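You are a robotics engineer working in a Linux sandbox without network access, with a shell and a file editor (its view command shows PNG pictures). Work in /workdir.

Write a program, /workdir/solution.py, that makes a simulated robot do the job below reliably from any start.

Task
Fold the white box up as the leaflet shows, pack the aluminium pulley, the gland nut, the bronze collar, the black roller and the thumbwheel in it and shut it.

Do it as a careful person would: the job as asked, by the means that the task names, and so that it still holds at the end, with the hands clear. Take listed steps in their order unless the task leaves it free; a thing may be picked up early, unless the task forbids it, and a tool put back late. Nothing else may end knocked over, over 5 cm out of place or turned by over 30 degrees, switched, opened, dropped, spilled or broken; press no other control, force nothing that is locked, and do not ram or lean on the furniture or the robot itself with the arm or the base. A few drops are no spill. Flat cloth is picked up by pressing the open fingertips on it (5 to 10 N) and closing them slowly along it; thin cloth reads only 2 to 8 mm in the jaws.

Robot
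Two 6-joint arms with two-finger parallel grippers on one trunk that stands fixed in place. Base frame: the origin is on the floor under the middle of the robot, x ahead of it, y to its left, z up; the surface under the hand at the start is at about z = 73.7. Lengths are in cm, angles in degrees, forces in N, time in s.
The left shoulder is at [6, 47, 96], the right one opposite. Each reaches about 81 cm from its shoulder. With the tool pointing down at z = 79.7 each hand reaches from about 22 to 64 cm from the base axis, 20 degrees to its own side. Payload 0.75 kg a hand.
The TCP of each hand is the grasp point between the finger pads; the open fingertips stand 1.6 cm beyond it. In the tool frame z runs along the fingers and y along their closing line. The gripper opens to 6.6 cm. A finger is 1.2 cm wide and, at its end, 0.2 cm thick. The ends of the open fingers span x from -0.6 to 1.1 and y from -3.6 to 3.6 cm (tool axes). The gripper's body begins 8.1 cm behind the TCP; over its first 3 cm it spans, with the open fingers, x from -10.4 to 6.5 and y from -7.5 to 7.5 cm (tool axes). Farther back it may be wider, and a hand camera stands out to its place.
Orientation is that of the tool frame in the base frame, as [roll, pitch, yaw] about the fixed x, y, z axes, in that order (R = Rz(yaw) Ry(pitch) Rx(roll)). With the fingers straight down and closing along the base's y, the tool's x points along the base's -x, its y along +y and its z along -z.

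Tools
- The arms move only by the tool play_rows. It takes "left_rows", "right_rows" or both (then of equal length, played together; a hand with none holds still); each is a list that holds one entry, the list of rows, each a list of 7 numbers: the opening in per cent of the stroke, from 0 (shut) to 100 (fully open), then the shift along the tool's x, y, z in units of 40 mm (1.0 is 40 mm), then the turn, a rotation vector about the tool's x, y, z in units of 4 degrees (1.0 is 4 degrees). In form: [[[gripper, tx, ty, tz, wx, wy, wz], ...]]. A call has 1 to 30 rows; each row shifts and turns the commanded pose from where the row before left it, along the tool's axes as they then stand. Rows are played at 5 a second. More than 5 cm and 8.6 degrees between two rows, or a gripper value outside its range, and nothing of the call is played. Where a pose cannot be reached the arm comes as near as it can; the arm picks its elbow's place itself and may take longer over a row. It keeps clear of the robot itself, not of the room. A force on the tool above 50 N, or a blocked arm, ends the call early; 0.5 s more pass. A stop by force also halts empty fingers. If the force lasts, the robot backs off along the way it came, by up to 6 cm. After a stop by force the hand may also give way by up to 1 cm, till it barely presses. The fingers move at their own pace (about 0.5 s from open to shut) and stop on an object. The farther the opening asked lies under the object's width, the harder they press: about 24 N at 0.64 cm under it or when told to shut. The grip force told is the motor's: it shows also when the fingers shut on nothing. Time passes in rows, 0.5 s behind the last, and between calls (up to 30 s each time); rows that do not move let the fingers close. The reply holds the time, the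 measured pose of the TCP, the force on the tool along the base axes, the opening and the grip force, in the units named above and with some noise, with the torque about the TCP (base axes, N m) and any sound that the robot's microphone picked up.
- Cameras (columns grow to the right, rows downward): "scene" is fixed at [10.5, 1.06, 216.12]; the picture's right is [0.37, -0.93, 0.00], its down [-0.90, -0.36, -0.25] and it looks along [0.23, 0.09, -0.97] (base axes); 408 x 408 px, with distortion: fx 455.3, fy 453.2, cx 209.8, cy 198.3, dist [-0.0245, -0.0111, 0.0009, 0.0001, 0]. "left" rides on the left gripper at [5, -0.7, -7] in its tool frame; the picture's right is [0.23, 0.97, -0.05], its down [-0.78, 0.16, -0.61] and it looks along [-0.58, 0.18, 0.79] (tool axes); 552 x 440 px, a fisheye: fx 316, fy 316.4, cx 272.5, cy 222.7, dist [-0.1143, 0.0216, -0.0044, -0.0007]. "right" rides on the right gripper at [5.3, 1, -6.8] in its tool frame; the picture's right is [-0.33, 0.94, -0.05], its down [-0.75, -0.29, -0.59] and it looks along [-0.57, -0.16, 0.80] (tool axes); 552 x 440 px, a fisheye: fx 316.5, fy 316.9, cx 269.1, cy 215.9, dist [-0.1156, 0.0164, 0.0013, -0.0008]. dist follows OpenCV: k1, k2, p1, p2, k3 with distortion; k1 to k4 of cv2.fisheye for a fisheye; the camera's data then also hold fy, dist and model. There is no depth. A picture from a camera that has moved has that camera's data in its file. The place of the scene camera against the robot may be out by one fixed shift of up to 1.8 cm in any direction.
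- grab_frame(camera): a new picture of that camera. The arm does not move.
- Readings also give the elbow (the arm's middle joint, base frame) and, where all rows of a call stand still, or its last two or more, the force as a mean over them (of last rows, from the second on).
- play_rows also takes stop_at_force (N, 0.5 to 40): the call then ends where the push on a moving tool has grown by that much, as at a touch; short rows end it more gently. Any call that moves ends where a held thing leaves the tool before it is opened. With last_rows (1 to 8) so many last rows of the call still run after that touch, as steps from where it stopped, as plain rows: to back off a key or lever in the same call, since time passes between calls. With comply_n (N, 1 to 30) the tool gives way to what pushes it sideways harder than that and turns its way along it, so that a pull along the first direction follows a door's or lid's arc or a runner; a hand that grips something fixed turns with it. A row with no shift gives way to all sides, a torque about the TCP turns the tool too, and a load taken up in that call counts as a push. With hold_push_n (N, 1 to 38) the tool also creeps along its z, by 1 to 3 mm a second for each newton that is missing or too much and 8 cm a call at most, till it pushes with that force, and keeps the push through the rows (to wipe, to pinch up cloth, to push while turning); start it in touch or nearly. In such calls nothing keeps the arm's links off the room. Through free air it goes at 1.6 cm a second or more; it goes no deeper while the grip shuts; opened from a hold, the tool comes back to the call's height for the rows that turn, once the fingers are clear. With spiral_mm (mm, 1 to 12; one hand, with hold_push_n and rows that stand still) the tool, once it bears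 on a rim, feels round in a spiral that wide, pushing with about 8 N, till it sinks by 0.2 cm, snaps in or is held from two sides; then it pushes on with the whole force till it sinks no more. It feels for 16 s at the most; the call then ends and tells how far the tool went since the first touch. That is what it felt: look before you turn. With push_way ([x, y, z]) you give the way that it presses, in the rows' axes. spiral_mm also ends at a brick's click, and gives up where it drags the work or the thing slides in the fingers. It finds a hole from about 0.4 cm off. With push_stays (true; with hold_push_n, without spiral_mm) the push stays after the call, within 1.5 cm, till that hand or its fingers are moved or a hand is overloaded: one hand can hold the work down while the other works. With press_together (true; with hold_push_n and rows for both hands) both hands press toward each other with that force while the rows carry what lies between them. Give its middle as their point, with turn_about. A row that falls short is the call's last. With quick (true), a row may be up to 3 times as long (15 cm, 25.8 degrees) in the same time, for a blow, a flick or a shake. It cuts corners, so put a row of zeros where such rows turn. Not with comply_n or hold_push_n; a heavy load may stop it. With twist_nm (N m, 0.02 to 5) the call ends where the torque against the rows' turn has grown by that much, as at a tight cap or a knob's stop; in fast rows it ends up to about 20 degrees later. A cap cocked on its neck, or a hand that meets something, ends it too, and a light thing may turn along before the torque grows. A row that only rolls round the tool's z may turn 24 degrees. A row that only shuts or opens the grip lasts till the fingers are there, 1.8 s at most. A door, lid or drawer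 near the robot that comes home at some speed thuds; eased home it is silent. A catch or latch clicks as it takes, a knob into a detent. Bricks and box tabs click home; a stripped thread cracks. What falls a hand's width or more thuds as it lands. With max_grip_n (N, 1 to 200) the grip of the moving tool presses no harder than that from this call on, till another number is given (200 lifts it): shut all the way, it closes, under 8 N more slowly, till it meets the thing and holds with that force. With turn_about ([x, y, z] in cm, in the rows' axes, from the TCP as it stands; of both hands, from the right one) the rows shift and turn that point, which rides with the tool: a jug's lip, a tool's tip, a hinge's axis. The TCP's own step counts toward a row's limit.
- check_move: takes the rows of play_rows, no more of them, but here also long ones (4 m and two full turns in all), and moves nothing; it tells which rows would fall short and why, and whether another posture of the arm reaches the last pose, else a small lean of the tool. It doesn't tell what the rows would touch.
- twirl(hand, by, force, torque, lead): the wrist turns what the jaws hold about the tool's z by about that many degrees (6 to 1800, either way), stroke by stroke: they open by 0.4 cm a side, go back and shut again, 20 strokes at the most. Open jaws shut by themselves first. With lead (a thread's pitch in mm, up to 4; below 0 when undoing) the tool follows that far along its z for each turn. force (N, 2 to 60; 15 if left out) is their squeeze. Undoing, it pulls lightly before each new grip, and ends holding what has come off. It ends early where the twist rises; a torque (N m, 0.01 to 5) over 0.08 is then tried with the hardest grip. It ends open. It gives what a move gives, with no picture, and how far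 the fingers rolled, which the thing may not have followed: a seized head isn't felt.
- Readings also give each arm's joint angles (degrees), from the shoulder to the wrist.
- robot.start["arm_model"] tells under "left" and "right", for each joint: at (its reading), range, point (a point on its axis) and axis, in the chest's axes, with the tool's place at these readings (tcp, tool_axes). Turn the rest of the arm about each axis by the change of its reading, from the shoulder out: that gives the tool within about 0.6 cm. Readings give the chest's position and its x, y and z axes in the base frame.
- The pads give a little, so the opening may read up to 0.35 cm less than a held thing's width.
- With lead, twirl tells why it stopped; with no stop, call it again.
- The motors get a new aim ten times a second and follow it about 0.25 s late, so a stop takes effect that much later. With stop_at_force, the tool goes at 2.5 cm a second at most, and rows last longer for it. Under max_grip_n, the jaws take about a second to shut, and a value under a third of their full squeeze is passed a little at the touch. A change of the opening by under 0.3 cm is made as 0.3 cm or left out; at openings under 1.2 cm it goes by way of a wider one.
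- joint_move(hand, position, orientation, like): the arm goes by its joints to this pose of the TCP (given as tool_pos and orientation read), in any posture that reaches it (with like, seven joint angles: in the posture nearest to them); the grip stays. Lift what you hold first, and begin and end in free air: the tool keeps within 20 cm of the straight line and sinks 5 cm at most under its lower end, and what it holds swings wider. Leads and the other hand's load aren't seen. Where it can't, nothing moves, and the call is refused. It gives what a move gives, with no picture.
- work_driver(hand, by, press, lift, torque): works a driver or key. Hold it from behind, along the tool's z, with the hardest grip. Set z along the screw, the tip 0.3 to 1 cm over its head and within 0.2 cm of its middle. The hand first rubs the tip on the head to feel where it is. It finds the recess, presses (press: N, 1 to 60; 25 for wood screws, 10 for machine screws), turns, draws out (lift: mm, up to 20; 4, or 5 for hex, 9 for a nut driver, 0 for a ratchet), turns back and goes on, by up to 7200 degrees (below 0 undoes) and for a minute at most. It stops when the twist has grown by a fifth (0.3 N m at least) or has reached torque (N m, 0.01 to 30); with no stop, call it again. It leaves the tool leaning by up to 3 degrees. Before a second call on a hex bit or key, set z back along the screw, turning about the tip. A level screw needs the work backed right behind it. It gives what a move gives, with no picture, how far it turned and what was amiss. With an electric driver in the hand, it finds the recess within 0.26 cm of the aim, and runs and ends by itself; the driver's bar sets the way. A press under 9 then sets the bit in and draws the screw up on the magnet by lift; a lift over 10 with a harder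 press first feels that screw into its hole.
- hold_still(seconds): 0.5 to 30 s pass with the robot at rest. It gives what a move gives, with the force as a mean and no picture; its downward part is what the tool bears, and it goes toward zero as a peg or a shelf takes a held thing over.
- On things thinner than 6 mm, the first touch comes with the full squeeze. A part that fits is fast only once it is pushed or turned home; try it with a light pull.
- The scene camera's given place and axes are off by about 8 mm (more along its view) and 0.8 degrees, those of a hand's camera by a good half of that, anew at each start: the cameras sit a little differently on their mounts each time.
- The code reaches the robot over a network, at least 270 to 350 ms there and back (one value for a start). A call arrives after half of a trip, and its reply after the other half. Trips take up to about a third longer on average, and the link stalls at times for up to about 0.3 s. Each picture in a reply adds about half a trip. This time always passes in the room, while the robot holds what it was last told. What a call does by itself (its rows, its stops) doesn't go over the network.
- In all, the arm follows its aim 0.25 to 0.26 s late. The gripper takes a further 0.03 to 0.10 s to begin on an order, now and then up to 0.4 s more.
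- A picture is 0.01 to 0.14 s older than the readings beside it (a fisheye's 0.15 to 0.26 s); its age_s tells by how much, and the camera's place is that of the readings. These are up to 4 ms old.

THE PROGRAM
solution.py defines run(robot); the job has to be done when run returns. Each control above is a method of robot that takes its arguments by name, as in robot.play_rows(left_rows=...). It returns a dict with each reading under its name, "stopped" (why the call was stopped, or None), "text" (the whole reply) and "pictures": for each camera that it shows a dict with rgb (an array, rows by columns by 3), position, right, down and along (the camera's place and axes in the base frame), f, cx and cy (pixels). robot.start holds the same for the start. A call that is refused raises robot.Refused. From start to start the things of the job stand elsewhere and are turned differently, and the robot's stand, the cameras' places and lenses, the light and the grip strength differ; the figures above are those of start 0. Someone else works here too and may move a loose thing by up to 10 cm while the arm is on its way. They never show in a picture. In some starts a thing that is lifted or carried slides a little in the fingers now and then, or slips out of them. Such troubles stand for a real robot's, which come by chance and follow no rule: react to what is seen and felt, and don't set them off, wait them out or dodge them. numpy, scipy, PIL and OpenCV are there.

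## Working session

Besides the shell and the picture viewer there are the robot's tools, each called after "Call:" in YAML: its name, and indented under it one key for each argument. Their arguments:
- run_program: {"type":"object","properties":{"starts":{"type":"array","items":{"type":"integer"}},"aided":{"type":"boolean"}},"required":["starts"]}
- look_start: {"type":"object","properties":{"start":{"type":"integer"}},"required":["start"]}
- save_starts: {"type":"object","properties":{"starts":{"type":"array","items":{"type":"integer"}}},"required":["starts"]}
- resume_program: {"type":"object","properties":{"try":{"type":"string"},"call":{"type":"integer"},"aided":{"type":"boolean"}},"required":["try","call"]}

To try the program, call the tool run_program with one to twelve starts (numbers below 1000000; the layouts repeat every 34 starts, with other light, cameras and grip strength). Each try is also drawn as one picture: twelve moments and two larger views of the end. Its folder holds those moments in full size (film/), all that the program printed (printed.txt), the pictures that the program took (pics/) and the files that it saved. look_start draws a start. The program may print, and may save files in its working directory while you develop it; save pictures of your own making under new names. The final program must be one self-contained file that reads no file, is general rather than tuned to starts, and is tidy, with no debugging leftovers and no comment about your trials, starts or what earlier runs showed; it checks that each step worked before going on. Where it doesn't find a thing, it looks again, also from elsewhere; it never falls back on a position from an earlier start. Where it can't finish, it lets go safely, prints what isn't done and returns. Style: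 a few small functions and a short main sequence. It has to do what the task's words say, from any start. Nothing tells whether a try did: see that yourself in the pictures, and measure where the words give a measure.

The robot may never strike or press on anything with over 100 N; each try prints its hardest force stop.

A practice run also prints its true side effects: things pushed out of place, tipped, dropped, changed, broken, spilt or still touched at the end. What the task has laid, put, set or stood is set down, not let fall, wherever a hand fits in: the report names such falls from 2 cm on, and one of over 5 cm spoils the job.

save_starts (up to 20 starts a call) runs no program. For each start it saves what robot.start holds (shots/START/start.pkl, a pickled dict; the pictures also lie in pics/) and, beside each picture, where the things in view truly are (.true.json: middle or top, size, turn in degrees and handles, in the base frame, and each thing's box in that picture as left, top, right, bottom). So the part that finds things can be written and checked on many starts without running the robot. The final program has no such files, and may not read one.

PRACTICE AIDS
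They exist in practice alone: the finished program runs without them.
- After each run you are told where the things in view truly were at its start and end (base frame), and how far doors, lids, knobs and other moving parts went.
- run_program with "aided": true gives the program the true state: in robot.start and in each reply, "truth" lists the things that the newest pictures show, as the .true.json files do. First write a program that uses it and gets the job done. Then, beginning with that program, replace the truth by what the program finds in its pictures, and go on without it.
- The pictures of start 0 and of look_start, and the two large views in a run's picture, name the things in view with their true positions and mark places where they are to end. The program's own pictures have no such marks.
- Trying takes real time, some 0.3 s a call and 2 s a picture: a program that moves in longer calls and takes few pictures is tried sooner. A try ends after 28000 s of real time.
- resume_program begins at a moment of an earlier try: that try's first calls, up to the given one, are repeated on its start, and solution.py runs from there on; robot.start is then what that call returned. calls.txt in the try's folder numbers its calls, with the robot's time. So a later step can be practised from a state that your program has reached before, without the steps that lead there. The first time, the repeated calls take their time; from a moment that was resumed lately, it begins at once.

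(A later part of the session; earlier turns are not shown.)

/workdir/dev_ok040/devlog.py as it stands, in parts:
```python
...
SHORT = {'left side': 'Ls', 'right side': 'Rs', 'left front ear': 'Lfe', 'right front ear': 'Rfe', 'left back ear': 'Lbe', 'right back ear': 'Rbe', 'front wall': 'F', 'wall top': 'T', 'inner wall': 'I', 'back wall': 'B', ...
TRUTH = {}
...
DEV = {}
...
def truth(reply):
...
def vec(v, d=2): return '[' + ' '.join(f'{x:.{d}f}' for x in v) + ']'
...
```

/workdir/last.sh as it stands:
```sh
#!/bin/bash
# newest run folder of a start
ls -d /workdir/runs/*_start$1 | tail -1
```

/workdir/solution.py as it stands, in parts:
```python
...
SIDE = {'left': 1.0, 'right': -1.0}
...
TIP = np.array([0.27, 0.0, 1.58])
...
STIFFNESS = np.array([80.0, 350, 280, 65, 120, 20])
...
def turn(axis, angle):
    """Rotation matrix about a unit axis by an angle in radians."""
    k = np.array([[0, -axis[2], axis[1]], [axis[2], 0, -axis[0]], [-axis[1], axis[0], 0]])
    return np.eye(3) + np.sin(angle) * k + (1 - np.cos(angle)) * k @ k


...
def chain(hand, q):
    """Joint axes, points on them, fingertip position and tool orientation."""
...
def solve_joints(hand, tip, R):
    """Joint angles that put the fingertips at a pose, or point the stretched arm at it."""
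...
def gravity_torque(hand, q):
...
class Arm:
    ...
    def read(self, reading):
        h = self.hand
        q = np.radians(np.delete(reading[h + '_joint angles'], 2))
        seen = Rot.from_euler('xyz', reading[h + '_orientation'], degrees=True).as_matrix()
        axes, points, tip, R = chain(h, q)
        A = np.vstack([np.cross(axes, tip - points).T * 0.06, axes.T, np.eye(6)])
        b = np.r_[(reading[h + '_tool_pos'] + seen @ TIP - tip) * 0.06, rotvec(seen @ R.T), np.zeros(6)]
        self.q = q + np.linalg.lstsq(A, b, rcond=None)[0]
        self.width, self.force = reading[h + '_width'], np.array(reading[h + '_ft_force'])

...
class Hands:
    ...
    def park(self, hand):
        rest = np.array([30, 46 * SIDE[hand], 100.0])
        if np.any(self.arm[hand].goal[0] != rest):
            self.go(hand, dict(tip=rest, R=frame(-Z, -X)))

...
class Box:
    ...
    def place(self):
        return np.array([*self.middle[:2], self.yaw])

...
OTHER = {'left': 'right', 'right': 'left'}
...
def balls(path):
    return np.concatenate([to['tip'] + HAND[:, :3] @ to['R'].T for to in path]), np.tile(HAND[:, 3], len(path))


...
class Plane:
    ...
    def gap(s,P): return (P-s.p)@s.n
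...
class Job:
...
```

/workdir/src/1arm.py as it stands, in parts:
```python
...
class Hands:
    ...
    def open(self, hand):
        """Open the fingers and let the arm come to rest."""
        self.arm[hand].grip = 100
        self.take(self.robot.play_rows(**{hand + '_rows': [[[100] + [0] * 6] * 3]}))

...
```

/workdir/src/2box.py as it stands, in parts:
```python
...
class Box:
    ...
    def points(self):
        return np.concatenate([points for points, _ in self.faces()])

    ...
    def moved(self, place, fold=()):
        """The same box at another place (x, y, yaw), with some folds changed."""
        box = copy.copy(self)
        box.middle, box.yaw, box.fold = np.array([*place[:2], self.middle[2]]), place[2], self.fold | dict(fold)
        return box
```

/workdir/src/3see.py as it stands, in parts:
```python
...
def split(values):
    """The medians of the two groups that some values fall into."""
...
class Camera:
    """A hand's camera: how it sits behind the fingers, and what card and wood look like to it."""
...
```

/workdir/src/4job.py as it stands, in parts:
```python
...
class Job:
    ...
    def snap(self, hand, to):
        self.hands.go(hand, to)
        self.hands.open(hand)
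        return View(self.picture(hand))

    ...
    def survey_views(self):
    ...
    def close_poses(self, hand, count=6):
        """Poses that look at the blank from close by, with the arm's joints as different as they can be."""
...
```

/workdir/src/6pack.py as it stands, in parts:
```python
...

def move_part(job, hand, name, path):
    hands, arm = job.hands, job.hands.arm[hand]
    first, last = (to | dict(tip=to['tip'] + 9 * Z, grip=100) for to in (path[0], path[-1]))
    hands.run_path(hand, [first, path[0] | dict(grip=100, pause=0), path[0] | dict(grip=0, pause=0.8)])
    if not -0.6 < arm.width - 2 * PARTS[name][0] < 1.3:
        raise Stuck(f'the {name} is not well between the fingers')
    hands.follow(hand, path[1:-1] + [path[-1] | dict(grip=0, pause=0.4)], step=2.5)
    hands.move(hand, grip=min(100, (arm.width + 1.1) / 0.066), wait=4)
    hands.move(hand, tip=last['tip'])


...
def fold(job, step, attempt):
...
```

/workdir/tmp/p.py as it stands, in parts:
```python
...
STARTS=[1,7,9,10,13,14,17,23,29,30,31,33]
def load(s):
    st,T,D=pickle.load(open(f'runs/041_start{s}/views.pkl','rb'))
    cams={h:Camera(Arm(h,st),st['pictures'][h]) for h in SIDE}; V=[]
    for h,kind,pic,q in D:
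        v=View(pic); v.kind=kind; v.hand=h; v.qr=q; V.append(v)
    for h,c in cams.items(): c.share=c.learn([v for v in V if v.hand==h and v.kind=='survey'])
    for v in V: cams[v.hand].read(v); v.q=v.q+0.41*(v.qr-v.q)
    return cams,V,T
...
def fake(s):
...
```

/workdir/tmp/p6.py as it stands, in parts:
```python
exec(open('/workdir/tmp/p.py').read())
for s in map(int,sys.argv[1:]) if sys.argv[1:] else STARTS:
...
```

```bash
cd /workdir && cat > dev/wrap.py <<'EOF'

import time, traceback
def clock(): return f"{DEV['H'].reply['time_s']:.0f}" if 'H' in DEV else '0'
def true_names(box):
    a, b = ('near', 'far') if box.way > 0 else ('far', 'near')
    return {n.replace('lid wing', 'wing').replace('lid flap', 'flap').replace('left', a).replace('right', b): k for n, k in SHORT.items()}
def mine(p, yaw=0):
    t, m = DEV['frames']; d = m[2] - np.radians(t[3])
    return np.r_[m[:2] + turn(Z, d)[:2, :2] @ (np.array(p[:2]) - t[:2]), np.radians(yaw) + d]
def compare(job):
    b = DEV['box'] = job.box; o = 'box' + vec(b.place() * [1, 1, 57.3], 1)
    if 'frames' in DEV:
        e = b.place() - mine(TRUTH['box'], TRUTH['box'][3]); e[2] = (np.degrees(e[2]) + 180) % 360 - 180
        o += ' err' + vec(e, 1)
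    return o + ' ' + ' '.join(f"{k}={b.fold[n]:.0f}" + (f"/{TRUTH[k]:.0f}" if k in TRUTH else '') for n, k in true_names(b).items()
                              if abs(b.fold[n] - TRUTH.get(k, b.fold[n])) > 7 or n in DEV.get('panels', ()) or n in ('back wall', 'lid') and b.fold[n])
def wrap(owner, name, before=None, after=None):
    f = owner[name] if isinstance(owner, dict) else getattr(owner, name)
    def g(*a, **k):
        if before: before(*a, **k)
        t = time.process_time(); r = f(*a, **k); DEV['cpu'] = f'cpu{time.process_time() - t:.1f}'
        if after: after(r, *a, **k)
        return r
    if isinstance(owner, dict): owner[name] = g
    else: setattr(owner, name, g)
def dev_picture(self, hand):
    r = self.robot.grab_frame(camera=hand); truth(r); DEV['pic'] = DEV.get('pic', 0) + 1
    DEV.setdefault('pics', []).append((hand, r['pictures'][hand]))
    return r['pictures'][hand]
Job.picture = dev_picture
def save(kind, job, **more):
    if DEV.get('dry'): return
    state = {k: v for k, v in job.__dict__.items() if k not in ('robot', 'hands', 'camera')}
    pics = [(h, dict(p, rgb=cv2.imencode('.png', p['rgb'])[1])) for h, p in DEV.pop('pics', [])]
    with open('looks.pkl', 'ab') as f:
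        pickle.dump(plain(dict(kind=kind, t=clock(), state=state, pics=pics, truth=dict(TRUTH), things={n: DEV[n] for n in PARTS if n in DEV}, frames=DEV.get('frames'), **more)), f)
def plain(o):
    if isinstance(o, dict): return {k: plain(v) for k, v in o.items()}
    if isinstance(o, (list, tuple)): return type(o)(plain(v) for v in o)
    if type(o).__name__ in ('Box', 'Leaflet', 'Area', 'Camera', 'Arm', 'View'): return {'__class__': type(o).__name__, **plain({k: v for k, v in o.__dict__.items() if not (type(o).__name__ == 'View' and np.ndim(v) > 1 and len(v) > 9)})}
    return o
def after_survey(r, job):
    if 'box' in TRUTH:
        truth(job.robot.grab_frame(camera='scene')); DEV['frames'] = TRUTH['box'], job.box.place()
    log('##', clock(), 'survey', compare(job), TRUTH.get('box'), f'z {job.box.middle[2]:.2f} rms {np.median(np.abs(DEV.get("miss", [[0]])[0])):.2f}', 'leaf', vec(job.leaflet.foot, 0), DEV['cpu'], *[part(job, n) for n in job.parts])
    save('survey', job, camera=job.camera)
def part(job, n):
    return n.split()[-1] + vec(job.parts[n][:2], 0) + ('e' + vec(job.parts[n][:2] - mine(DEV[n]['centre'])[:2], 1) if 'frames' in DEV and n in DEV else '')
def before_look(job, *a, **k): DEV['before'] = job.box.moved(job.box.place()); DEV['quiet'] = 1
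def after_look(kind):
    def f(r, job, *a, **k):
        DEV['quiet'] = DEV.get('dry'); log('##', clock(), kind, f"p{DEV.get('pic')}", compare(job), DEV['cpu'], DEV.pop('note', '')); save(kind, job, before=DEV['before'], args=a)
    return f
def after_part(r, job, n, *a):
    log('##', clock(), 'part', part(job, n) if n in job.parts else n, DEV['cpu'], DEV.pop('note', '')); save('part', job, name=n)
def before_step(job, step, *a, **k): DEV['panels'] = step.panels; log('###', clock(), 'STEP', step.panels[0])
G = globals()
wrap(Job, 'survey', lambda job: DEV.update(quiet=1), after_survey)
wrap(Job, 'look', before_look, after_look('look'))
wrap(Job, 'glance', before_look, after_look('glance'))
wrap(Job, 'find_part', None, after_part)
wrap(G, 'carry_out', before_step)
wrap(G, 'slide_box', lambda job, place: log('##', clock(), 'slide', vec(place * [1, 1, 57.3], 1), f"room {DEV['room'].min():.1f}"))
wrap(G, 'move_part', lambda job, hand, name, path: log('##', clock(), 'move', name, hand, vec(path[0]['tip'], 0), vec(path[-1]['tip'], 0), f"tilt {np.degrees(np.arccos(-path[0]['R'][2, 2])):.0f}"))
real_run = run
def run(robot):
    truth(robot.start)
    try: real_run(robot)
    except Exception: log('## CRASH', traceback.format_exc()); print(traceback.format_exc()[-600:])
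    log('###', clock(), 'END')
EOF
cat > dev/dry.py <<'EOF'
import sys
exec(open('/workdir/tmp/p.py').read())
LAY={s:fake(s) for s in (list(map(int,sys.argv[1:])) or STARTS)}
class Dry:
    class Refused(Exception): pass
    def __init__(s,n):
        s.start=pickle.load(open(f'/workdir/shots/{n}/start.pkl','rb')); s.start.pop('truth',0); s.q={h:np.radians(np.delete(s.start[h+'_joint angles'],2)) for h in SIDE}; s.t=0; s.calls=0; s.pics=0; s.w=dict.fromkeys(SIDE,6.6)
    def rep(s):
        r=dict(s.start); r['time_s']=s.t; r['text']='left_'; s.calls+=1
        for h,q in s.q.items():
            p,R=chain(h,q)[2:]; r[h+'_tool_pos']=p-R@TIP; r[h+'_orientation']=Rot.from_matrix(R).as_euler('xyz',degrees=True); r[h+'_joint angles']=np.degrees(np.insert(q,2,0)); r[h+'_width']=s.w[h]
        return r
    def joint_move(s,hand,position,orientation,like):
        R=Rot.from_euler('xyz',orientation,degrees=True).as_matrix(); q=solve_joints(hand,position+R@TIP,R); q=q+gravity_torque(hand,q)/STIFFNESS
        job=DEV.get('job')
        if job:
            path=[dict(zip(('tip','R'),chain(hand,a)[2:])) for a in np.linspace(s.q[hand],q,14)]; o=balls([dict(zip(('tip','R'),chain(OTHER[hand],s.q[OTHER[hand]])[2:]))])
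            g=np.array([(gap(B,(job.box.points(),0)),(job.leaflet.gap(B[0])-B[1]).min(),gap(B,o)) for B in map(lambda t:balls([t]),path)])
            if g.min()<1: log('   swing',hand,vec(path[0]['tip'],0),vec(path[-1]['tip'],0),'box/leaf/other',vec(g.min(axis=0),1),g.argmin(axis=0))
        s.q[hand]=q; s.t+=2; return s.rep()
    def play_rows(s,**k):
        for h in s.q:
            if h+'_rows' in k:
                rows=k[h+'_rows'][0]; assert 0<len(rows)<=30; s.q[h]=DEV['H'].arm[h].aim; s.w[h]=max(rows[-1][0]*.066,DEV.get('held',.2)); n=len(rows)
        s.t+=.9+n/5; return s.rep()
    def grab_frame(s,camera): s.pics+=1; return s.start
def survey(job):
    job.__dict__.update({k:v for k,v in LAY[S].__dict__.items() if k not in('hands','camera')}); DEV['job']=job; DEV['real']=dict(job.parts)
    job.survey_views()
    for h in SIDE: print('close',len([job.snap(h,to) for to in job.close_poses(h)])); job.hands.park(h)
Job.survey=survey; Camera.read=lambda s,v:v
track=lambda views,leaflet,box,*a:(box,0)
find_parts=lambda views,middle,span,least:{n:p for n,p in DEV['real'].items() if np.all(np.abs(p-middle)[:2]<span)}
exec(open('dev/wrap.py').read())
wrap(G,'move_part',lambda job,hand,name,path:DEV.update(held=2*PARTS[name][0]),lambda r,job,hand,name,path:(DEV.update(held=.2),DEV['real'].update({name:np.r_[path[-1]['tip'][:2],job.ground]})))
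def log(*a):
    a=' '.join(map(str,a))
    if not any(w in a for w in(' look ',' glance ',' part ')): print(a)
for S in LAY:
    DEV.clear(); DEV.update(dry=1,quiet=1); print('=====',S); d=Dry(S); run(d); print('calls',d.calls,'pics',d.pics)
EOF
cat > mk.sh <<'EOF'
#!/bin/bash
cd /workdir; cat src/[1-9]*.py dev/devlog.py dev/wrap.py "$@" > solution.py && python -c "import ast;ast.parse(open('solution.py').read())"
EOF
cat > final.sh <<'EOF'
#!/bin/bash
cd /workdir; cat src/[1-9]*.py | grep -v '# dev$' > solution.py && python -c "import ast;ast.parse(open('solution.py').read())"; grep -n 'DEV\|log(' solution.py | grep -v np.log; wc solution.py
EOF
chmod +x final.sh; time python dev/dry.py 10 2>&1 | cut -c1-200
```

```text
===== 10
close 6
close 6
## 87 survey box[43.7 2.3 -0.4]  None z 73.25 rms 0.00 leaf [67 10 73] cpu0.8 pulley[32 34] roller[52 -25] nut[36 -21] thumbwheel[52 -33] collar[33 43]
### 87 STEP far side
## 90 move gland nut right [36 -20 74] [36 -36 74] tilt 18
## 110 move aluminium pulley left [32 33 74] [28 54 74] tilt 18
## 127 slide [39.6 -0.2 -15.3] room 2.2
### 203 STEP near side
## 203 slide [43.2 3.6 -1.7] room 2.2
### 279 STEP near front ear
### 325 STEP near back ear
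### 372 STEP far back ear
## 376 move bronze collar left [33 43 74] [36 58 74] tilt 18
## 390 slide [40.6 5.8 3.2] room 2.2
### 465 STEP far front ear
## 465 slide [35.7 0.5 -7.6] room 2.2
### 539 STEP front wall
   swing right [35 -7 84] [28 -44 104] box/leaf/other [8.3 30.4 0.4] [0 0 0]
### 609 STEP back wall
## 609 slide [34.9 1.9 -7.5] room 2.2
### 695 STEP far wing
## 695 slide [35.7 -0.5 -3.1] room 1.4
### 770 STEP near wing
## 770 slide [44.0 -3.7 10.0] room 2.2
### 846 STEP flap
## 846 slide [41.8 -0.2 6.6] room 2.2
## 919 slide [34.0 0.1 7.3] room 2.2
## 947 move gland nut right [36 -36 74] [29 4 74] tilt 18
## 982 move bronze collar left [36 58 74] [38 4 74] tilt 18
## 1022 move black roller right [52 -25 74] [39 -3 74] tilt 18
## 1054 move thumbwheel right [52 -33 74] [30 -4 74] tilt 18
## 1089 move aluminium pulley left [28 54 74] [34 0 74] tilt 18
### 1125 STEP back wall
### 1182 END
calls 536 pics 96
real	0m10.505s
user	0m10.475s
sys	0m0.200s
```

```bash
cd /workdir && time python dev/dry.py > tmp/dry.txt 2>&1; grep -v 'STEP\|^close 6\|slide\|tilt 18\|survey' tmp/dry.txt | cut -c1-200 | head -120
```

```text
===== 1
   swing right [36 -10 85] [28 -44 104] box/leaf/other [8.3 21.1 0.7] [0 1 0]
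### 1113 END
calls 505 pics 92
===== 7
   swing right [37 -11 86] [28 -44 104] box/leaf/other [8.3 32.1 0.9] [0 0 0]
   swing left [23 7 105] [40 24 91] box/leaf/other [0.9 22.3 11.2] [10 12  5]
### 1167 END
calls 533 pics 96
===== 9
   swing right [37 -11 84] [28 -44 104] box/leaf/other [8.3 22.0 1.0] [0 0 0]
   swing left [23 10 103] [39 26 90] box/leaf/other [0.7 27.1 12.2] [10 10  5]
### 1191 END
calls 542 pics 97
===== 10
   swing right [35 -7 84] [28 -44 104] box/leaf/other [8.3 30.4 0.4] [0 0 0]
### 1182 END
calls 536 pics 96
===== 13
   swing right [37 -11 84] [28 -44 104] box/leaf/other [8.3 34.0 0.9] [0 0 0]
## 1054 move black roller right [72 -25 74] [65 -30 74] tilt 42
### 1230 END
calls 562 pics 100
===== 14
## 1025 move thumbwheel right [73 -41 75] [66 -38 75] tilt 30
### 1194 END
calls 542 pics 98
===== 17
   swing right [35 -8 84] [28 -44 104] box/leaf/other [8.3 20.4 0.5] [0 3 0]
### 1172 END
calls 532 pics 95
===== 23
## 387 move gland nut left [22 31 74] [48 50 74] tilt 30
   swing right [37 -11 84] [28 -44 104] box/leaf/other [8.3 25.2 0.9] [0 0 0]
   swing left [25 10 103] [39 26 90] box/leaf/other [1.0 26.9 12.3] [10 11  5]
### 1196 END
calls 542 pics 97
===== 29
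   swing right [37 -11 85] [28 -44 104] box/leaf/other [8.3 22.9 0.9] [0 2 0]
   swing left [24 8 104] [39 26 90] box/leaf/other [0.9 36.9 11.3] [10  7  5]
### 1191 END
calls 542 pics 97
===== 30
   swing right [37 -12 84] [28 -44 104] box/leaf/other [8.3 20.1 1.0] [0 0 0]
   swing left [23 8 103] [39 26 90] box/leaf/other [0.8 7.5 11.5] [10 12  5]
### 1168 END
calls 532 pics 96
===== 31
   STUCK the left hand cannot reach [ 45.2 -12.4  75. ]
   STUCK the left hand cannot reach [ 45.2 -12.4  75. ]
   STUCK the left hand cannot reach [ 45.2 -12.4  75. ]
   STUCK the left hand cannot reach [ 45.2 -12.4  75. ]
   swing left [45 -12 75] [43 -8 93] box/leaf/other [0.9 20.2 29.5] [ 0  0 10]
   STUCK the left hand cannot reach [ 45.2 -12.4  75. ]
   swing left [45 -12 75] [43 -8 93] box/leaf/other [0.9 20.2 29.5] [ 0  0 10]
   STUCK the left hand cannot reach [ 45.2 -12.4  75. ]
   swing left [45 -12 75] [43 -8 93] box/leaf/other [0.9 20.2 29.5] [ 0  0 10]
   STUCK the left hand cannot reach [ 45.3 -12.4  84.7]
   STUCK the left hand cannot reach [ 45.3 -12.4  84.7]
   STUCK the left hand cannot reach [ 45.3 -12.4  84.7]
   STUCK the left hand cannot reach [ 45.3 -12.4  84.7]
   STUCK the left hand cannot reach [ 45.3 -12.4  84.7]
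   STUCK the left hand cannot reach [ 45.3 -12.4  84.7]
   STUCK the left hand cannot reach [ 45.3 -12.4  84.7]
   STUCK the left hand cannot reach [ 45.3 -12.4  84.7]
Not done: the left hand cannot reach [ 45.3 -12.4  84.7].
### 415 END
calls 214 pics 58
===== 33
   swing right [36 -9 85] [28 -44 104] box/leaf/other [8.3 23.4 0.7] [0 0 0]
   STUCK the gland nut cannot be taken where it lies
   STUCK the gland nut cannot be taken where it lies
   STUCK the gland nut cannot be taken where it lies
   STUCK the gland nut cannot be taken where it lies
Not done: the gland nut cannot be taken where it lies.
### 1018 END
calls 465 pics 91
real	2m18.340s
user	2m16.213s
sys	0m2.086s
```

```bash
cd /workdir && ./mk.sh && grep -A14 '===== 31' tmp/dry.txt | cut -c1-220; grep -A50 '===== 33' tmp/dry.txt | grep -v STEP | cut -c1-220
```

```text
===== 31
close 6
close 6
## 87 survey box[46.1 -14.3 204.9]  None z 74.56 rms 0.00 leaf [72 -26 75] cpu0.8 roller[44 13] nut[37 15] thumbwheel[38 -47] collar[34 -41] pulley[62 -46]
### 87 STEP far side
## 90 move black roller left [44 13 75] [56 26 75] tilt 18
## 109 move aluminium pulley right [62 -46 75] [64 -56 75] tilt 18
## 125 slide [42.4 -10.7 216.6] room 2.2
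   STUCK the left hand cannot reach [ 45.2 -12.4  75. ]
### 144 STEP near side
## 147 move gland nut left [37 15 75] [48 32 75] tilt 18
## 164 slide [43.8 -8.2 197.3] room 2.2
   STUCK the left hand cannot reach [ 45.2 -12.4  75. ]
### 182 STEP near front ear
## 186 move bronze collar right [34 -42 75] [34 -56 75] tilt 18
===== 33
close 6
close 6
## 87 survey box[35.9 -4.0 -14.2]  None z 73.97 rms 0.00 leaf [62 -5 74] cpu0.8 thumbwheel[45 -27] pulley[41 38] roller[54 -21] nut[23 44] collar[31 -27]
## 90 move bronze collar right [31 -27 74] [34 -38 74] tilt 18
## 112 move thumbwheel right [46 -26 74] [50 -34 74] tilt 18
## 179 move black roller right [55 -21 74] [58 -32 74] tilt 18
## 198 move aluminium pulley left [41 38 74] [52 48 74] tilt 18
## 213 slide [42.5 0.1 4.9] room 2.2
## 384 slide [39.6 2.7 10.7] room 2.2
## 458 slide [35.5 -1.7 2.1] room 2.2
   swing right [36 -9 85] [28 -44 104] box/leaf/other [8.3 23.4 0.7] [0 0 0]
## 600 slide [33.7 1.3 2.3] room 2.2
## 687 slide [35.3 0.1 -3.7] room 1.7
## 762 slide [42.0 -10.9 5.9] room 2.1
## 838 slide [37.9 -2.9 -2.0] room 2.2
## 912 slide [34.0 1.0 1.5] room 2.2
   STUCK the gland nut cannot be taken where it lies
   STUCK the gland nut cannot be taken where it lies
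   STUCK the gland nut cannot be taken where it lies
   STUCK the gland nut cannot be taken where it lies
Not done: the gland nut cannot be taken where it lies.
### 1018 END
calls 465 pics 91
```

Call:
run_program:
  starts: [10,7,14]
  aided: true

```text
start 10: the program ran to its end; ended at 403 s after 221 calls; force stops 0; side effects: none; picture: runs/042_start10/film.png
truly, at the start (base frame, cm): white box middle [43.3, 2.2, 73.2], turned 0.0 degrees; aluminium pulley middle [31.8, 33.6, 74.0], turned -11.0 degrees; white box inside top [43.3, 2.4, 73.4], turned 0.0 degrees; gland nut middle [35.7, -20.8, 74.0], turned 179.0 degrees; bronze collar middle [32.6, 43.3, 74.1], turned -45.0 degrees; black roller middle [51.7, -25.6, 74.0], turned 5.0 degrees; thumbwheel middle [51.8, -33.1, 73.9], turned -58.0 degrees; white box left front ear middle [30.5, -8.5, 73.2], turned to -0.0 degrees (shut 90.0, open 0.0); white box wall top middle [43.2, -11.4, 73.2], turned to -0.0 degrees (shut 90.0, open 0.0); white box inner wall middle [43.2, -14.2, 73.2], turned to -0.0 degrees (shut 90.0, open 0.0); white box front wall middle [43.2, -8.5, 73.2], turned to -0.0 degrees (shut 90.0, open 0.0); white box left side middle [30.6, 2.3, 73.2], turned to 0.0 degrees (shut 90.0, open 0.0); white box left back ear middle [30.7, 13.0, 73.2], turned to 0.0 degrees (shut 90.0, open 0.0); white box left lid wing middle [31.8, 23.5, 73.2], turned to 0.0 degrees (shut 90.0, open 0.0); white box back wall middle [43.4, 12.9, 73.2], turned to -0.0 degrees (shut 90.0, open 0.0); white box lid middle [43.4, 23.1, 73.2], turned to 0.0 degrees (shut 90.0, open 0.0)
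truly, at the end (base frame, cm): white box middle [35.7, 1.0, 73.2], turned -19.0 degrees; aluminium pulley middle [42.3, 56.1, 74.0], turned -43.0 degrees; white box inside top [35.7, 1.2, 73.4], turned -19.0 degrees; gland nut middle [41.4, -34.5, 74.0], turned 80.0 degrees; bronze collar middle [32.6, 43.3, 74.1], turned -45.0 degrees; black roller middle [51.7, -25.6, 74.0], turned 5.0 degrees; thumbwheel middle [51.8, -33.1, 73.9], turned -58.0 degrees; white box left lid wing middle [31.7, 24.9, 73.2], turned to 0.0 degrees (shut 90.0, open 0.0); white box lid flap middle [45.8, 30.0, 73.2], turned to 0.0 degrees (shut 90.0, open 0.0); white box lid middle [42.6, 20.8, 73.2], turned to 0.0 degrees (shut 90.0, open 0.0); white box inner wall middle [30.2, -14.5, 73.2], turned to 0.0 degrees (shut 90.0, open 0.0); white box left back ear middle [27.2, 15.3, 73.2], turned to 0.1 degrees (shut 90.0, open 0.0)
truly, parts that move: white box left front ear turns from 90 (shut) to 0 (open) degrees: -0 at the start, -0 to -0 on the way, 0 at the end; white box wall top turns from 90 (shut) to 0 (open) degrees: -0 at the start, -0 to -0 on the way, -0 at the end; white box inner wall turns from 90 (shut) to 0 (open) degrees: -0 at the start, -0 to -0 on the way, 0 at the end; white box front wall turns from 90 (shut) to 0 (open) degrees: -0 at the start, -0 to -0 on the way, 0 at the end; white box left side turns from 90 (shut) to 0 (open) degrees: 0 at the start, 0 to 0.1 on the way, 0.1 at the end; white box left back ear turns from 90 (shut) to 0 (open) degrees: 0 at the start, 0 to 0.1 on the way, 0.1 at the end; white box left lid wing turns from 90 (shut) to 0 (open) degrees: 0 at the start, 0 to 0 on the way, 0 at the end; white box back wall turns from 90 (shut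) to 0 (open) degrees: -0 at the start, -0 to -0 on the way, -0 at the end
Not done: the far side does not stay folded.

start 7: the program ran to its end; ended at 936 s after 472 calls; force stops 2, the hardest at 50 N; side effects: none; picture: runs/042_start7/film.png
truly, at the start (base frame, cm): white box middle [46.7, -8.4, 75.0], turned 19.0 degrees; aluminium pulley middle [40.4, -39.7, 75.8], turned 108.0 degrees; white box inside top [46.6, -8.2, 75.2], turned 19.0 degrees; gland nut middle [63.0, -30.2, 75.8], turned -42.0 degrees; bronze collar middle [52.4, 31.1, 75.9], turned -17.0 degrees; black roller middle [40.5, -30.4, 75.8], turned -128.0 degrees; thumbwheel middle [49.7, 36.7, 75.7], turned 90.0 degrees; white box left front ear middle [38.2, -22.7, 75.0], turned to -0.0 degrees (shut 90.0, open 0.0); white box left side middle [34.7, -12.6, 75.0], turned to 0.0 degrees (shut 90.0, open 0.0); white box front wall middle [50.2, -18.5, 75.0], turned to -0.0 degrees (shut 90.0, open 0.0); white box wall top middle [51.2, -21.2, 75.0], turned to -0.0 degrees (shut 90.0, open 0.0); white box inner wall middle [52.1, -23.9, 75.0], turned to -0.0 degrees (shut 90.0, open 0.0); white box left lid wing middle [28.6, 7.8, 75.0], turned to 0.0 degrees (shut 90.0, open 0.0); white box left back ear middle [31.1, -2.5, 75.0], turned to 0.0 degrees (shut 90.0, open 0.0); white box lid middle [39.7, 11.4, 75.0], turned to 0.0 degrees (shut 90.0, open 0.0); white box lid flap middle [36.5, 20.6, 75.0], turned to 0.0 degrees (shut 90.0, open 0.0)
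truly, at the end (base frame, cm): white box middle [34.8, -10.5, 75.0], turned 0.0 degrees; aluminium pulley middle [40.4, -39.7, 75.8], turned 108.0 degrees; white box inside top [34.8, -10.4, 75.2], turned 0.0 degrees; gland nut middle [63.0, -30.2, 75.8], turned -42.0 degrees; bronze collar middle [52.4, 31.1, 75.9], turned -17.0 degrees; black roller middle [32.5, -42.0, 75.8], turned 140.0 degrees; thumbwheel middle [49.7, 36.7, 75.7], turned 90.0 degrees; white box inner wall middle [34.8, -22.7, 78.9], turned to 62.7 degrees (shut 90.0, open 0.0); white box wall top middle [34.8, -23.8, 76.5], turned to 45.6 degrees (shut 90.0, open 0.0); white box left front ear middle [26.9, -18.6, 78.2], turned to 84.9 degrees (shut 90.0, open 0.0); white box front wall middle [34.8, -21.2, 75.6], turned to 13.7 degrees (shut 90.0, open 0.0); white box lid flap middle [34.9, 20.2, 75.0], turned to 0.0 degrees (shut 90.0, open 0.0); white box right front ear middle [43.0, -18.7, 78.3], turned to 83.8 degrees (shut 90.0, open 0.0); white box left side middle [24.1, -10.5, 77.5], turned to 75.6 degrees (shut 90.0, open 0.0)
truly, parts that move: white box left front ear turns from 90 (shut) to 0 (open) degrees: -0 at the start, -77.8 to 157 on the way, 84.9 at the end; white box left side turns from 90 (shut) to 0 (open) degrees: 0 at the start, 0 to 160.8 on the way, 75.6 at the end; white box front wall turns from 90 (shut) to 0 (open) degrees: -0 at the start, -1.4 to 91.2 on the way, 13.7 at the end; white box wall top turns from 90 (shut) to 0 (open) degrees: -0 at the start, -0.1 to 90.2 on the way, 45.6 at the end; white box inner wall turns from 90 (shut) to 0 (open) degrees: -0 at the start, -0 to 109 on the way, 62.7 at the end; white box left lid wing turns from 90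 (shut) to 0 (open) degrees: 0 at the start, 0 to 0.1 on the way, 0.1 at the end; white box left back ear turns from 90 (shut) to 0 (open) degrees: 0 at the start, -77.7 to 51 on the way, 50.5 at the end; white box lid turns from 90 (shut) to 0 (open) degrees: 0 at the start, 0 to 2.7 on the way, 0 at the end
Not done: the inner wall does not stay folded.

start 14: the program ran to its end; ended at 751 s after 399 calls; force stops 3, the hardest at 66 N; side effects: none; picture: runs/042_start14/film.png
truly, at the start (base frame, cm): white box middle [44.0, -3.3, 75.0], turned 174.0 degrees; aluminium pulley middle [37.4, -40.9, 75.8], turned 174.0 degrees; white box inside top [44.0, -3.5, 75.2], turned 174.0 degrees; gland nut middle [63.5, -31.6, 75.8], turned 44.0 degrees; bronze collar middle [46.2, 26.6, 75.9], turned -147.0 degrees; black roller middle [55.4, 40.5, 75.8], turned -87.0 degrees; thumbwheel middle [72.4, -41.1, 75.7], turned -74.0 degrees; white box right front ear middle [32.5, 8.7, 75.0], turned to -0.0 degrees (shut 90.0, open 0.0); white box right side middle [31.4, -2.0, 75.0], turned to -0.0 degrees (shut 90.0, open 0.0); white box front wall middle [45.2, 7.3, 75.0], turned to -0.0 degrees (shut 90.0, open 0.0); white box wall top middle [45.5, 10.2, 75.0], turned to -0.0 degrees (shut 90.0, open 0.0); white box inner wall middle [45.8, 13.0, 75.0], turned to -0.0 degrees (shut 90.0, open 0.0); white box right back ear middle [30.3, -12.6, 75.0], turned to 0.0 degrees (shut 90.0, open 0.0); white box back wall middle [42.9, -14.0, 75.0], turned to -0.0 degrees (shut 90.0, open 0.0); white box left front ear middle [57.8, 6.0, 75.0], turned to -0.0 degrees (shut 90.0, open 0.0); white box left side middle [56.7, -4.7, 75.0], turned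 to 0.0 degrees (shut 90.0, open 0.0)
truly, at the end (base frame, cm): white box middle [44.2, -1.7, 75.0], turned -173.0 degrees; aluminium pulley middle [34.8, -58.0, 75.8], turned -158.0 degrees; white box inside top [44.3, -1.9, 75.2], turned -173.0 degrees; gland nut middle [66.7, -46.2, 75.8], turned 30.0 degrees; bronze collar middle [46.2, 26.6, 75.9], turned -147.0 degrees; black roller middle [55.4, 40.5, 75.8], turned -87.0 degrees; thumbwheel middle [72.4, -41.1, 75.7], turned -74.0 degrees; white box right lid wing middle [35.3, -24.3, 75.0], turned to 0.1 degrees (shut 90.0, open 0.0); white box lid flap middle [48.0, -32.2, 75.0], turned to 0.4 degrees (shut 90.0, open 0.0); white box lid middle [46.8, -22.5, 75.0], turned to -0.0 degrees (shut 90.0, open 0.0); white box inner wall middle [42.2, 14.6, 75.0], turned to 0.1 degrees (shut 90.0, open 0.0); white box right back ear middle [37.8, -10.7, 77.7], turned to 84.9 degrees (shut 90.0, open 0.0)
truly, parts that move: white box right front ear turns from 90 (shut) to 0 (open) degrees: -0 at the start, -73.6 to 160.8 on the way, 85.1 at the end; white box right side turns from 90 (shut) to 0 (open) degrees: -0 at the start, -0 to 159.7 on the way, 86.9 at the end; white box front wall turns from 90 (shut) to 0 (open) degrees: -0 at the start, -4.2 to 0.5 on the way, -0.1 at the end; white box wall top turns from 90 (shut) to 0 (open) degrees: -0 at the start, -0.3 to 1.2 on the way, -0 at the end; white box inner wall turns from 90 (shut) to 0 (open) degrees: -0 at the start, -0 to 2 on the way, 0.1 at the end; white box right back ear turns from 90 (shut) to 0 (open) degrees: 0 at the start, -73.6 to 161.6 on the way, 84.9 at the end; white box back wall turns from 90 (shut) to 0 (open) degrees: -0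 at the start, -1.8 to 1.1 on the way, 0 at the end; white box left front ear turns from 90 (shut) to 0 (open) degrees: -0 at the start, -76 to -0 on the way, -37.5 at the end
Not done: the near back ear does not stay folded.
```

```bash
cd /workdir; for s in 10 7 14; do echo == $s; grep '^##\|STUCK' $(./last.sh $s)/log.txt | cut -c1-250; done
```

```text
== 10
## 111 survey box[43.2 2.6 -0.2] err[0.0 0.0 0.0]  (43.3, 2.2, 73.2, -0.4, 0) z 73.44 rms 0.76 leaf [68 11 73] cpu5.8 pulley[32 34]e[0.2 0.0] nut[36 -21]e[0.6 -0.4] collar[33 44]e[0.2 -0.1] thumbwheel[52 -33]e[-0.3 -0.6] roller[52 -26]e[0.8 -0.4]
### 111 STEP far side
## 118 part nut[36 -20]e[-0.0 0.1] cpu0.1 
## 118 move gland nut right [36 -20 74] [42 -34 74] tilt 18
## 140 part pulley[31 34]e[-0.4 -0.3] cpu0.1 
## 140 move aluminium pulley left [31 34 74] [42 56 74] tilt 18
## 157 slide [39.2 0.2 -14.9] room 2.2
## 188 look p28 box[39.6 0.2 -14.4] err[-0.2 0.0 -0.2] Rs=0/0 cpu0.1 
## 197 glance p29 box[39.8 0.2 -14.7] err[-0.0 -0.1 -0.4] Rs=0/0 cpu0.1 
## 241 look p31 box[39.9 0.8 -14.7] err[-0.2 -0.1 -0.1] Rs=4/2 cpu0.6 
## 251 glance p32 box[40.0 0.9 -15.1] err[-0.1 0.1 -0.5] Rs=4/2 cpu0.1 
   STUCK stopped in row 12 (right hand): the arm was blocked (hand on something outside); the commanded pose is now the measured one
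## 280 look p34 box[38.1 1.1 -16.8] err[-0.3 -0.1 -0.3] Rs=9/5 cpu0.7 
## 290 glance p35 box[38.3 1.0 -17.2] err[-0.2 -0.0 -0.7] Rs=9/5 cpu0.1 
   STUCK stopped in row 13 (right hand): the arm was blocked (hand on something outside); the commanded pose is now the measured one
## 319 look p37 box[36.3 1.3 -18.5] err[-0.1 -0.1 0.2] Rs=4/5 cpu0.7 
## 328 glance p38 box[36.3 1.3 -19.0] err[0.0 -0.0 -0.1] Rs=4/5 cpu0.1 
   STUCK stopped in row 13 (right hand): the arm was blocked (hand on something outside); the commanded pose is now the measured one
## 357 look p40 box[35.3 1.6 -19.4] err[-0.2 0.0 -0.2] Rs=60/5 cpu0.7 
## 367 glance p41 box[35.3 1.6 -19.8] err[-0.2 0.1 -0.7] Rs=60/5 cpu0.1 
## 403 look p43 box[35.4 1.4 -19.4] err[-0.3 -0.0 -0.4] Rs=62/4 Rbe=9/0 cpu0.6 
### 403 END
== 7
## 114 survey box[45.5 -8.0 19.4] err[0.0 0.0 0.0]  (46.7, -8.4, 75.0, 19.3, 0) z 74.85 rms 0.47 leaf [69 -1 75] cpu5.8 pulley[39 -38]e[-0.6 0.9] roller[38 -29]e[-1.1 1.0]
### 114 STEP far side
## 121 part roller[40 -30]e[0.4 -0.0] cpu0.1 
## 121 move black roller right [40 -30 75] [32 -42 75] tilt 18
## 139 slide [39.1 -10.5 0.3] room 2.2
## 171 look p27 box[40.2 -10.6 2.9] err[0.1 -0.0 -0.3] Rs=0/0 cpu0.1 
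## 181 glance p28 box[40.3 -10.7 2.9] err[0.1 -0.1 -0.2] Rs=0/0 cpu0.1 
## 228 look p30 box[40.5 -10.9 3.6] err[0.1 -0.1 -0.1] Rs=88/89 cpu0.6 
### 228 STEP near side
## 228 slide [41.1 -4.4 13.9] room 2.2
## 259 look p32 box[41.6 -4.5 13.5] err[0.1 -0.1 0.1] Ls=0/0 cpu0.2 
## 268 glance p33 box[41.7 -4.5 13.5] err[0.2 -0.0 -0.0] Ls=0/0 cpu0.1 
## 318 look p35 box[41.0 -5.2 14.4] err[0.2 -0.1 0.0] Ls=90/94 Lbe=1/-42 cpu0.7 
### 318 STEP near front ear
## 328 glance p36 box[41.1 -5.1 13.9] err[0.3 0.1 -0.3] Lfe=-42/-42 Lbe=1/-42 cpu0.1 
## 368 look p38 box[40.9 -5.3 13.9] err[0.2 -0.1 0.1] Lfe=82/85 Lbe=1/-42 cpu0.5 
### 368 STEP near back ear
## 368 slide [41.6 -5.0 6.7] room 2.2
## 399 look p40 box[42.3 -4.9 8.0] err[0.4 0.0 0.5] Ls=166/89 Lbe=1/-42 cpu0.3 
## 408 glance p41 box[42.1 -5.0 8.0] err[0.2 -0.1 0.1] Ls=166/89 Lbe=1/-42 cpu0.1 
   STUCK stopped in row 28 (left hand): the held thing left the tool; the commanded pose is now the measured one
## 445 look p43 box[40.8 -5.8 7.5] err[0.0 -0.0 -0.1] Ls=164/80 Lbe=82/51 cpu0.6 
### 445 STEP far back ear
## 445 slide [36.9 -1.6 16.4] room 2.2
## 477 look p45 box[37.2 -1.6 15.1] err[-0.1 -0.1 -0.2] Ls=161/80 Lbe=82/51 Rbe=-40/-37 cpu0.2 
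## 486 glance p46 box[37.2 -1.6 14.9] err[-0.1 -0.1 -0.5] Ls=161/80 Lbe=82/51 Rbe=-40/-37 cpu0.1 
## 528 look p48 box[37.3 -1.4 14.7] err[-0.1 -0.1 -0.2] Ls=136/80 Lbe=82/51 Rbe=81/85 cpu0.4 
### 528 STEP far front ear
## 528 slide [35.1 -3.6 10.5] room 2.2
## 559 look p50 box[35.5 -3.5 10.5] err[-0.1 -0.1 -0.1] Ls=121/80 Rfe=-40/-38 Lbe=82/51 cpu0.2 
## 568 glance p51 box[35.5 -3.5 10.5] err[-0.1 -0.1 -0.1] Ls=121/80 Rfe=-40/-38 Lbe=82/51 cpu0.1 
## 608 look p53 box[35.5 -3.7 10.3] err[0.0 -0.2 -0.1] Rfe=82/84 Lbe=82/51 cpu0.6 
### 608 STEP front wall
## 618 glance p54 box[35.6 -3.8 10.3] err[0.1 -0.1 0.1] Lbe=82/51 F=0/0 T=0/0 I=0/0 cpu0.1 
   STUCK stopped in row 5 (right hand): the force on the tool passed its limit at 50 N (the readings are from after the stop) (hand on the other arm); the commanded pose is now the measured one
## 686 look p56 box[35.7 -5.3 5.1] err[0.3 0.1 0.6] Lbe=82/51 F=49/51 T=43/47 I=28/59 cpu0.9 
## 697 glance p57 box[35.7 -5.3 5.1] err[0.3 0.1 0.6] Lbe=82/51 F=49/51 T=43/47 I=28/59 cpu0.1 
   STUCK stopped in row 7 (right hand): the held thing left the tool; the commanded pose is now the measured one
## 747 look p59 box[36.6 -4.8 4.3] err[0.1 -0.1 0.1] Lbe=82/51 F=41/46 T=54/35 I=31/46 cpu0.9 
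## 757 glance p60 box[36.4 -4.8 3.8] err[-0.1 0.0 -0.1] Lbe=82/51 F=41/46 T=54/35 I=31/46 cpu0.1 
   STUCK stopped in row 5 (right hand): the force on the tool passed its limit at 50 N (the readings are from after the stop) (hand on the other arm); the commanded pose is now the measured one
## 806 look p62 box[35.1 -8.2 0.2] err[-0.4 -0.1 -1.2] Rs=64/72 Lbe=82/51 F=27/25 T=36/41 I=90/55 cpu0.9 
## 816 glance p63 box[35.1 -8.3 0.4] err[-0.4 -0.0 -0.8] Rs=64/72 Lbe=82/51 F=27/25 T=36/41 I=90/55 cpu0.1 
## 860 look p65 box[35.2 -9.0 -0.3] err[-0.0 -0.1 -0.4] Lbe=82/50 F=18/15 T=36/46 I=69/62 cpu0.9 
## 871 glance p66 box[35.2 -9.1 -0.3] err[-0.1 -0.0 -0.4] Lbe=82/50 F=18/15 T=36/46 I=69/62 cpu0.1 
## 936 look p68 box[33.3 -10.2 -0.7] err[-0.3 -0.1 -0.6] Lbe=82/50 F=20/14 T=36/46 I=68/63 cpu0.8 
### 936 END
== 14
## 108 survey box[44.4 -3.3 174.1] err[0.0 0.0 0.0]  (44.0, -3.3, 75.0, 174.0, 0) z 75.44 rms 0.48 leaf [75 11 75] cpu5.8 pulley[38 -41]e[-0.0 0.2] nut[64 -32]e[-0.0 0.0] thumbwheel[73 -41]e[0.1 0.1] roller[58 42]e[1.9 1.2]
### 108 STEP far side
## 108 slide [39.7 -1.6 194.4] room 1.7
## 141 look p26 box[44.0 -1.6 180.7] err[-0.2 -0.0 -1.1] Ls=0/0 cpu0.2 
## 141 slide [40.4 0.7 194.1] room 2.2
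## 172 look p28 box[43.2 0.2 186.3] err[-0.3 -0.0 -0.7] Ls=0/0 cpu0.2 
## 172 slide [41.0 1.5 194.3] room 2.2
## 202 look p30 box[42.8 1.3 190.0] err[-0.2 -0.1 -0.4] Ls=0/0 cpu0.1 
## 202 slide [41.5 2.1 194.9] room 2.2
## 232 look p32 box[42.5 1.9 191.8] err[-0.3 -0.0 -0.6] Ls=0/0 cpu0.1 
## 241 glance p33 box[42.7 2.1 192.9] err[-0.1 0.1 0.4] Ls=0/0 cpu0.1 
## 289 look p35 box[42.5 1.9 192.1] err[-0.4 -0.1 -0.6] Ls=90/88 cpu0.7 
### 289 STEP near side
## 294 part pulley[37 -41]e[-1.2 -0.1] cpu0.1 
## 294 move aluminium pulley right [37 -41 76] [34 -58 76] tilt 18
## 310 slide [43.3 -2.5 183.1] room 2.2
## 340 look p38 box[44.0 -1.3 187.9] err[-0.3 -0.1 -0.7] Rs=0/0 cpu0.2 
## 345 part nut[63 -32]e[-1.1 0.0] cpu0.1 
## 345 move gland nut right [63 -31 76] [66 -46 76] tilt 18
## 361 slide [43.4 -2.7 183.5] room 2.2
## 392 look p41 box[44.2 -2.0 186.1] err[-0.4 -0.2 -0.7] Rs=0/0 cpu0.2 
## 401 glance p42 box[44.5 -1.7 187.0] err[-0.1 0.1 0.1] Rs=0/0 cpu0.1 
## 448 look p44 box[44.4 -1.9 186.1] err[-0.2 -0.1 -0.9] Rs=78/87 Rfe=1/-36 Rbe=2/-36 cpu0.6 
## 458 glance p45 box[44.5 -1.8 187.0] err[-0.1 0.1 -0.0] Rs=78/87 Rfe=1/-36 Rbe=2/-36 cpu0.1 
## 498 look p47 box[44.3 -1.9 186.6] err[-0.3 -0.1 -0.6] Rs=93/91 cpu0.6 
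### 498 STEP near front ear
## 508 glance p48 box[44.6 -1.7 187.2] err[0.0 0.1 0.1] Rfe=-39/-37 cpu0.1 
## 549 look p50 box[44.3 -1.9 186.3] err[-0.3 -0.2 -0.6] Rs=80/88 Rfe=82/85 cpu0.5 
### 549 STEP near back ear
## 559 glance p51 box[43.9 -2.1 186.8] err[-0.7 -0.4 -0.3] Rs=80/88 Rbe=-38/-37 cpu0.1 
## 598 look p53 box[44.4 -1.8 186.3] err[-0.3 -0.1 -0.6] Rs=78/87 Rbe=0/85 cpu0.5 
## 608 glance p54 box[44.3 -2.1 186.3] err[-0.4 -0.3 -0.7] Rs=78/87 Rbe=0/85 cpu0.1 
   STUCK the right hand holds nothing
## 637 look p56 box[44.4 -1.9 186.6] err[-0.2 -0.1 -0.6] Rs=78/87 Rbe=0/85 cpu0.4 
## 646 glance p57 box[44.1 -2.2 186.6] err[-0.4 -0.4 -0.7] Rs=78/87 Rbe=0/85 cpu0.1 
   STUCK the right hand holds nothing
## 675 look p59 box[44.4 -1.8 186.6] err[-0.2 -0.1 -0.6] Rs=78/87 Rbe=0/85 cpu0.4 
## 685 glance p60 box[44.1 -2.1 186.6] err[-0.5 -0.3 -0.5] Rs=78/87 Rbe=0/85 cpu0.1 
   STUCK the right hand holds nothing
## 713 look p62 box[44.4 -1.8 186.6] err[-0.1 -0.1 -0.6] Rs=77/87 Rbe=0/85 cpu0.4 
## 723 glance p63 box[43.9 -2.1 187.0] err[-0.6 -0.4 -0.2] Rs=77/87 Rbe=0/85 cpu0.1 
   STUCK the right hand holds nothing
## 751 look p65 box[44.3 -1.9 186.3] err[-0.2 -0.2 -0.8] Rbe=-2/85 cpu0.6 
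### 751 END
```

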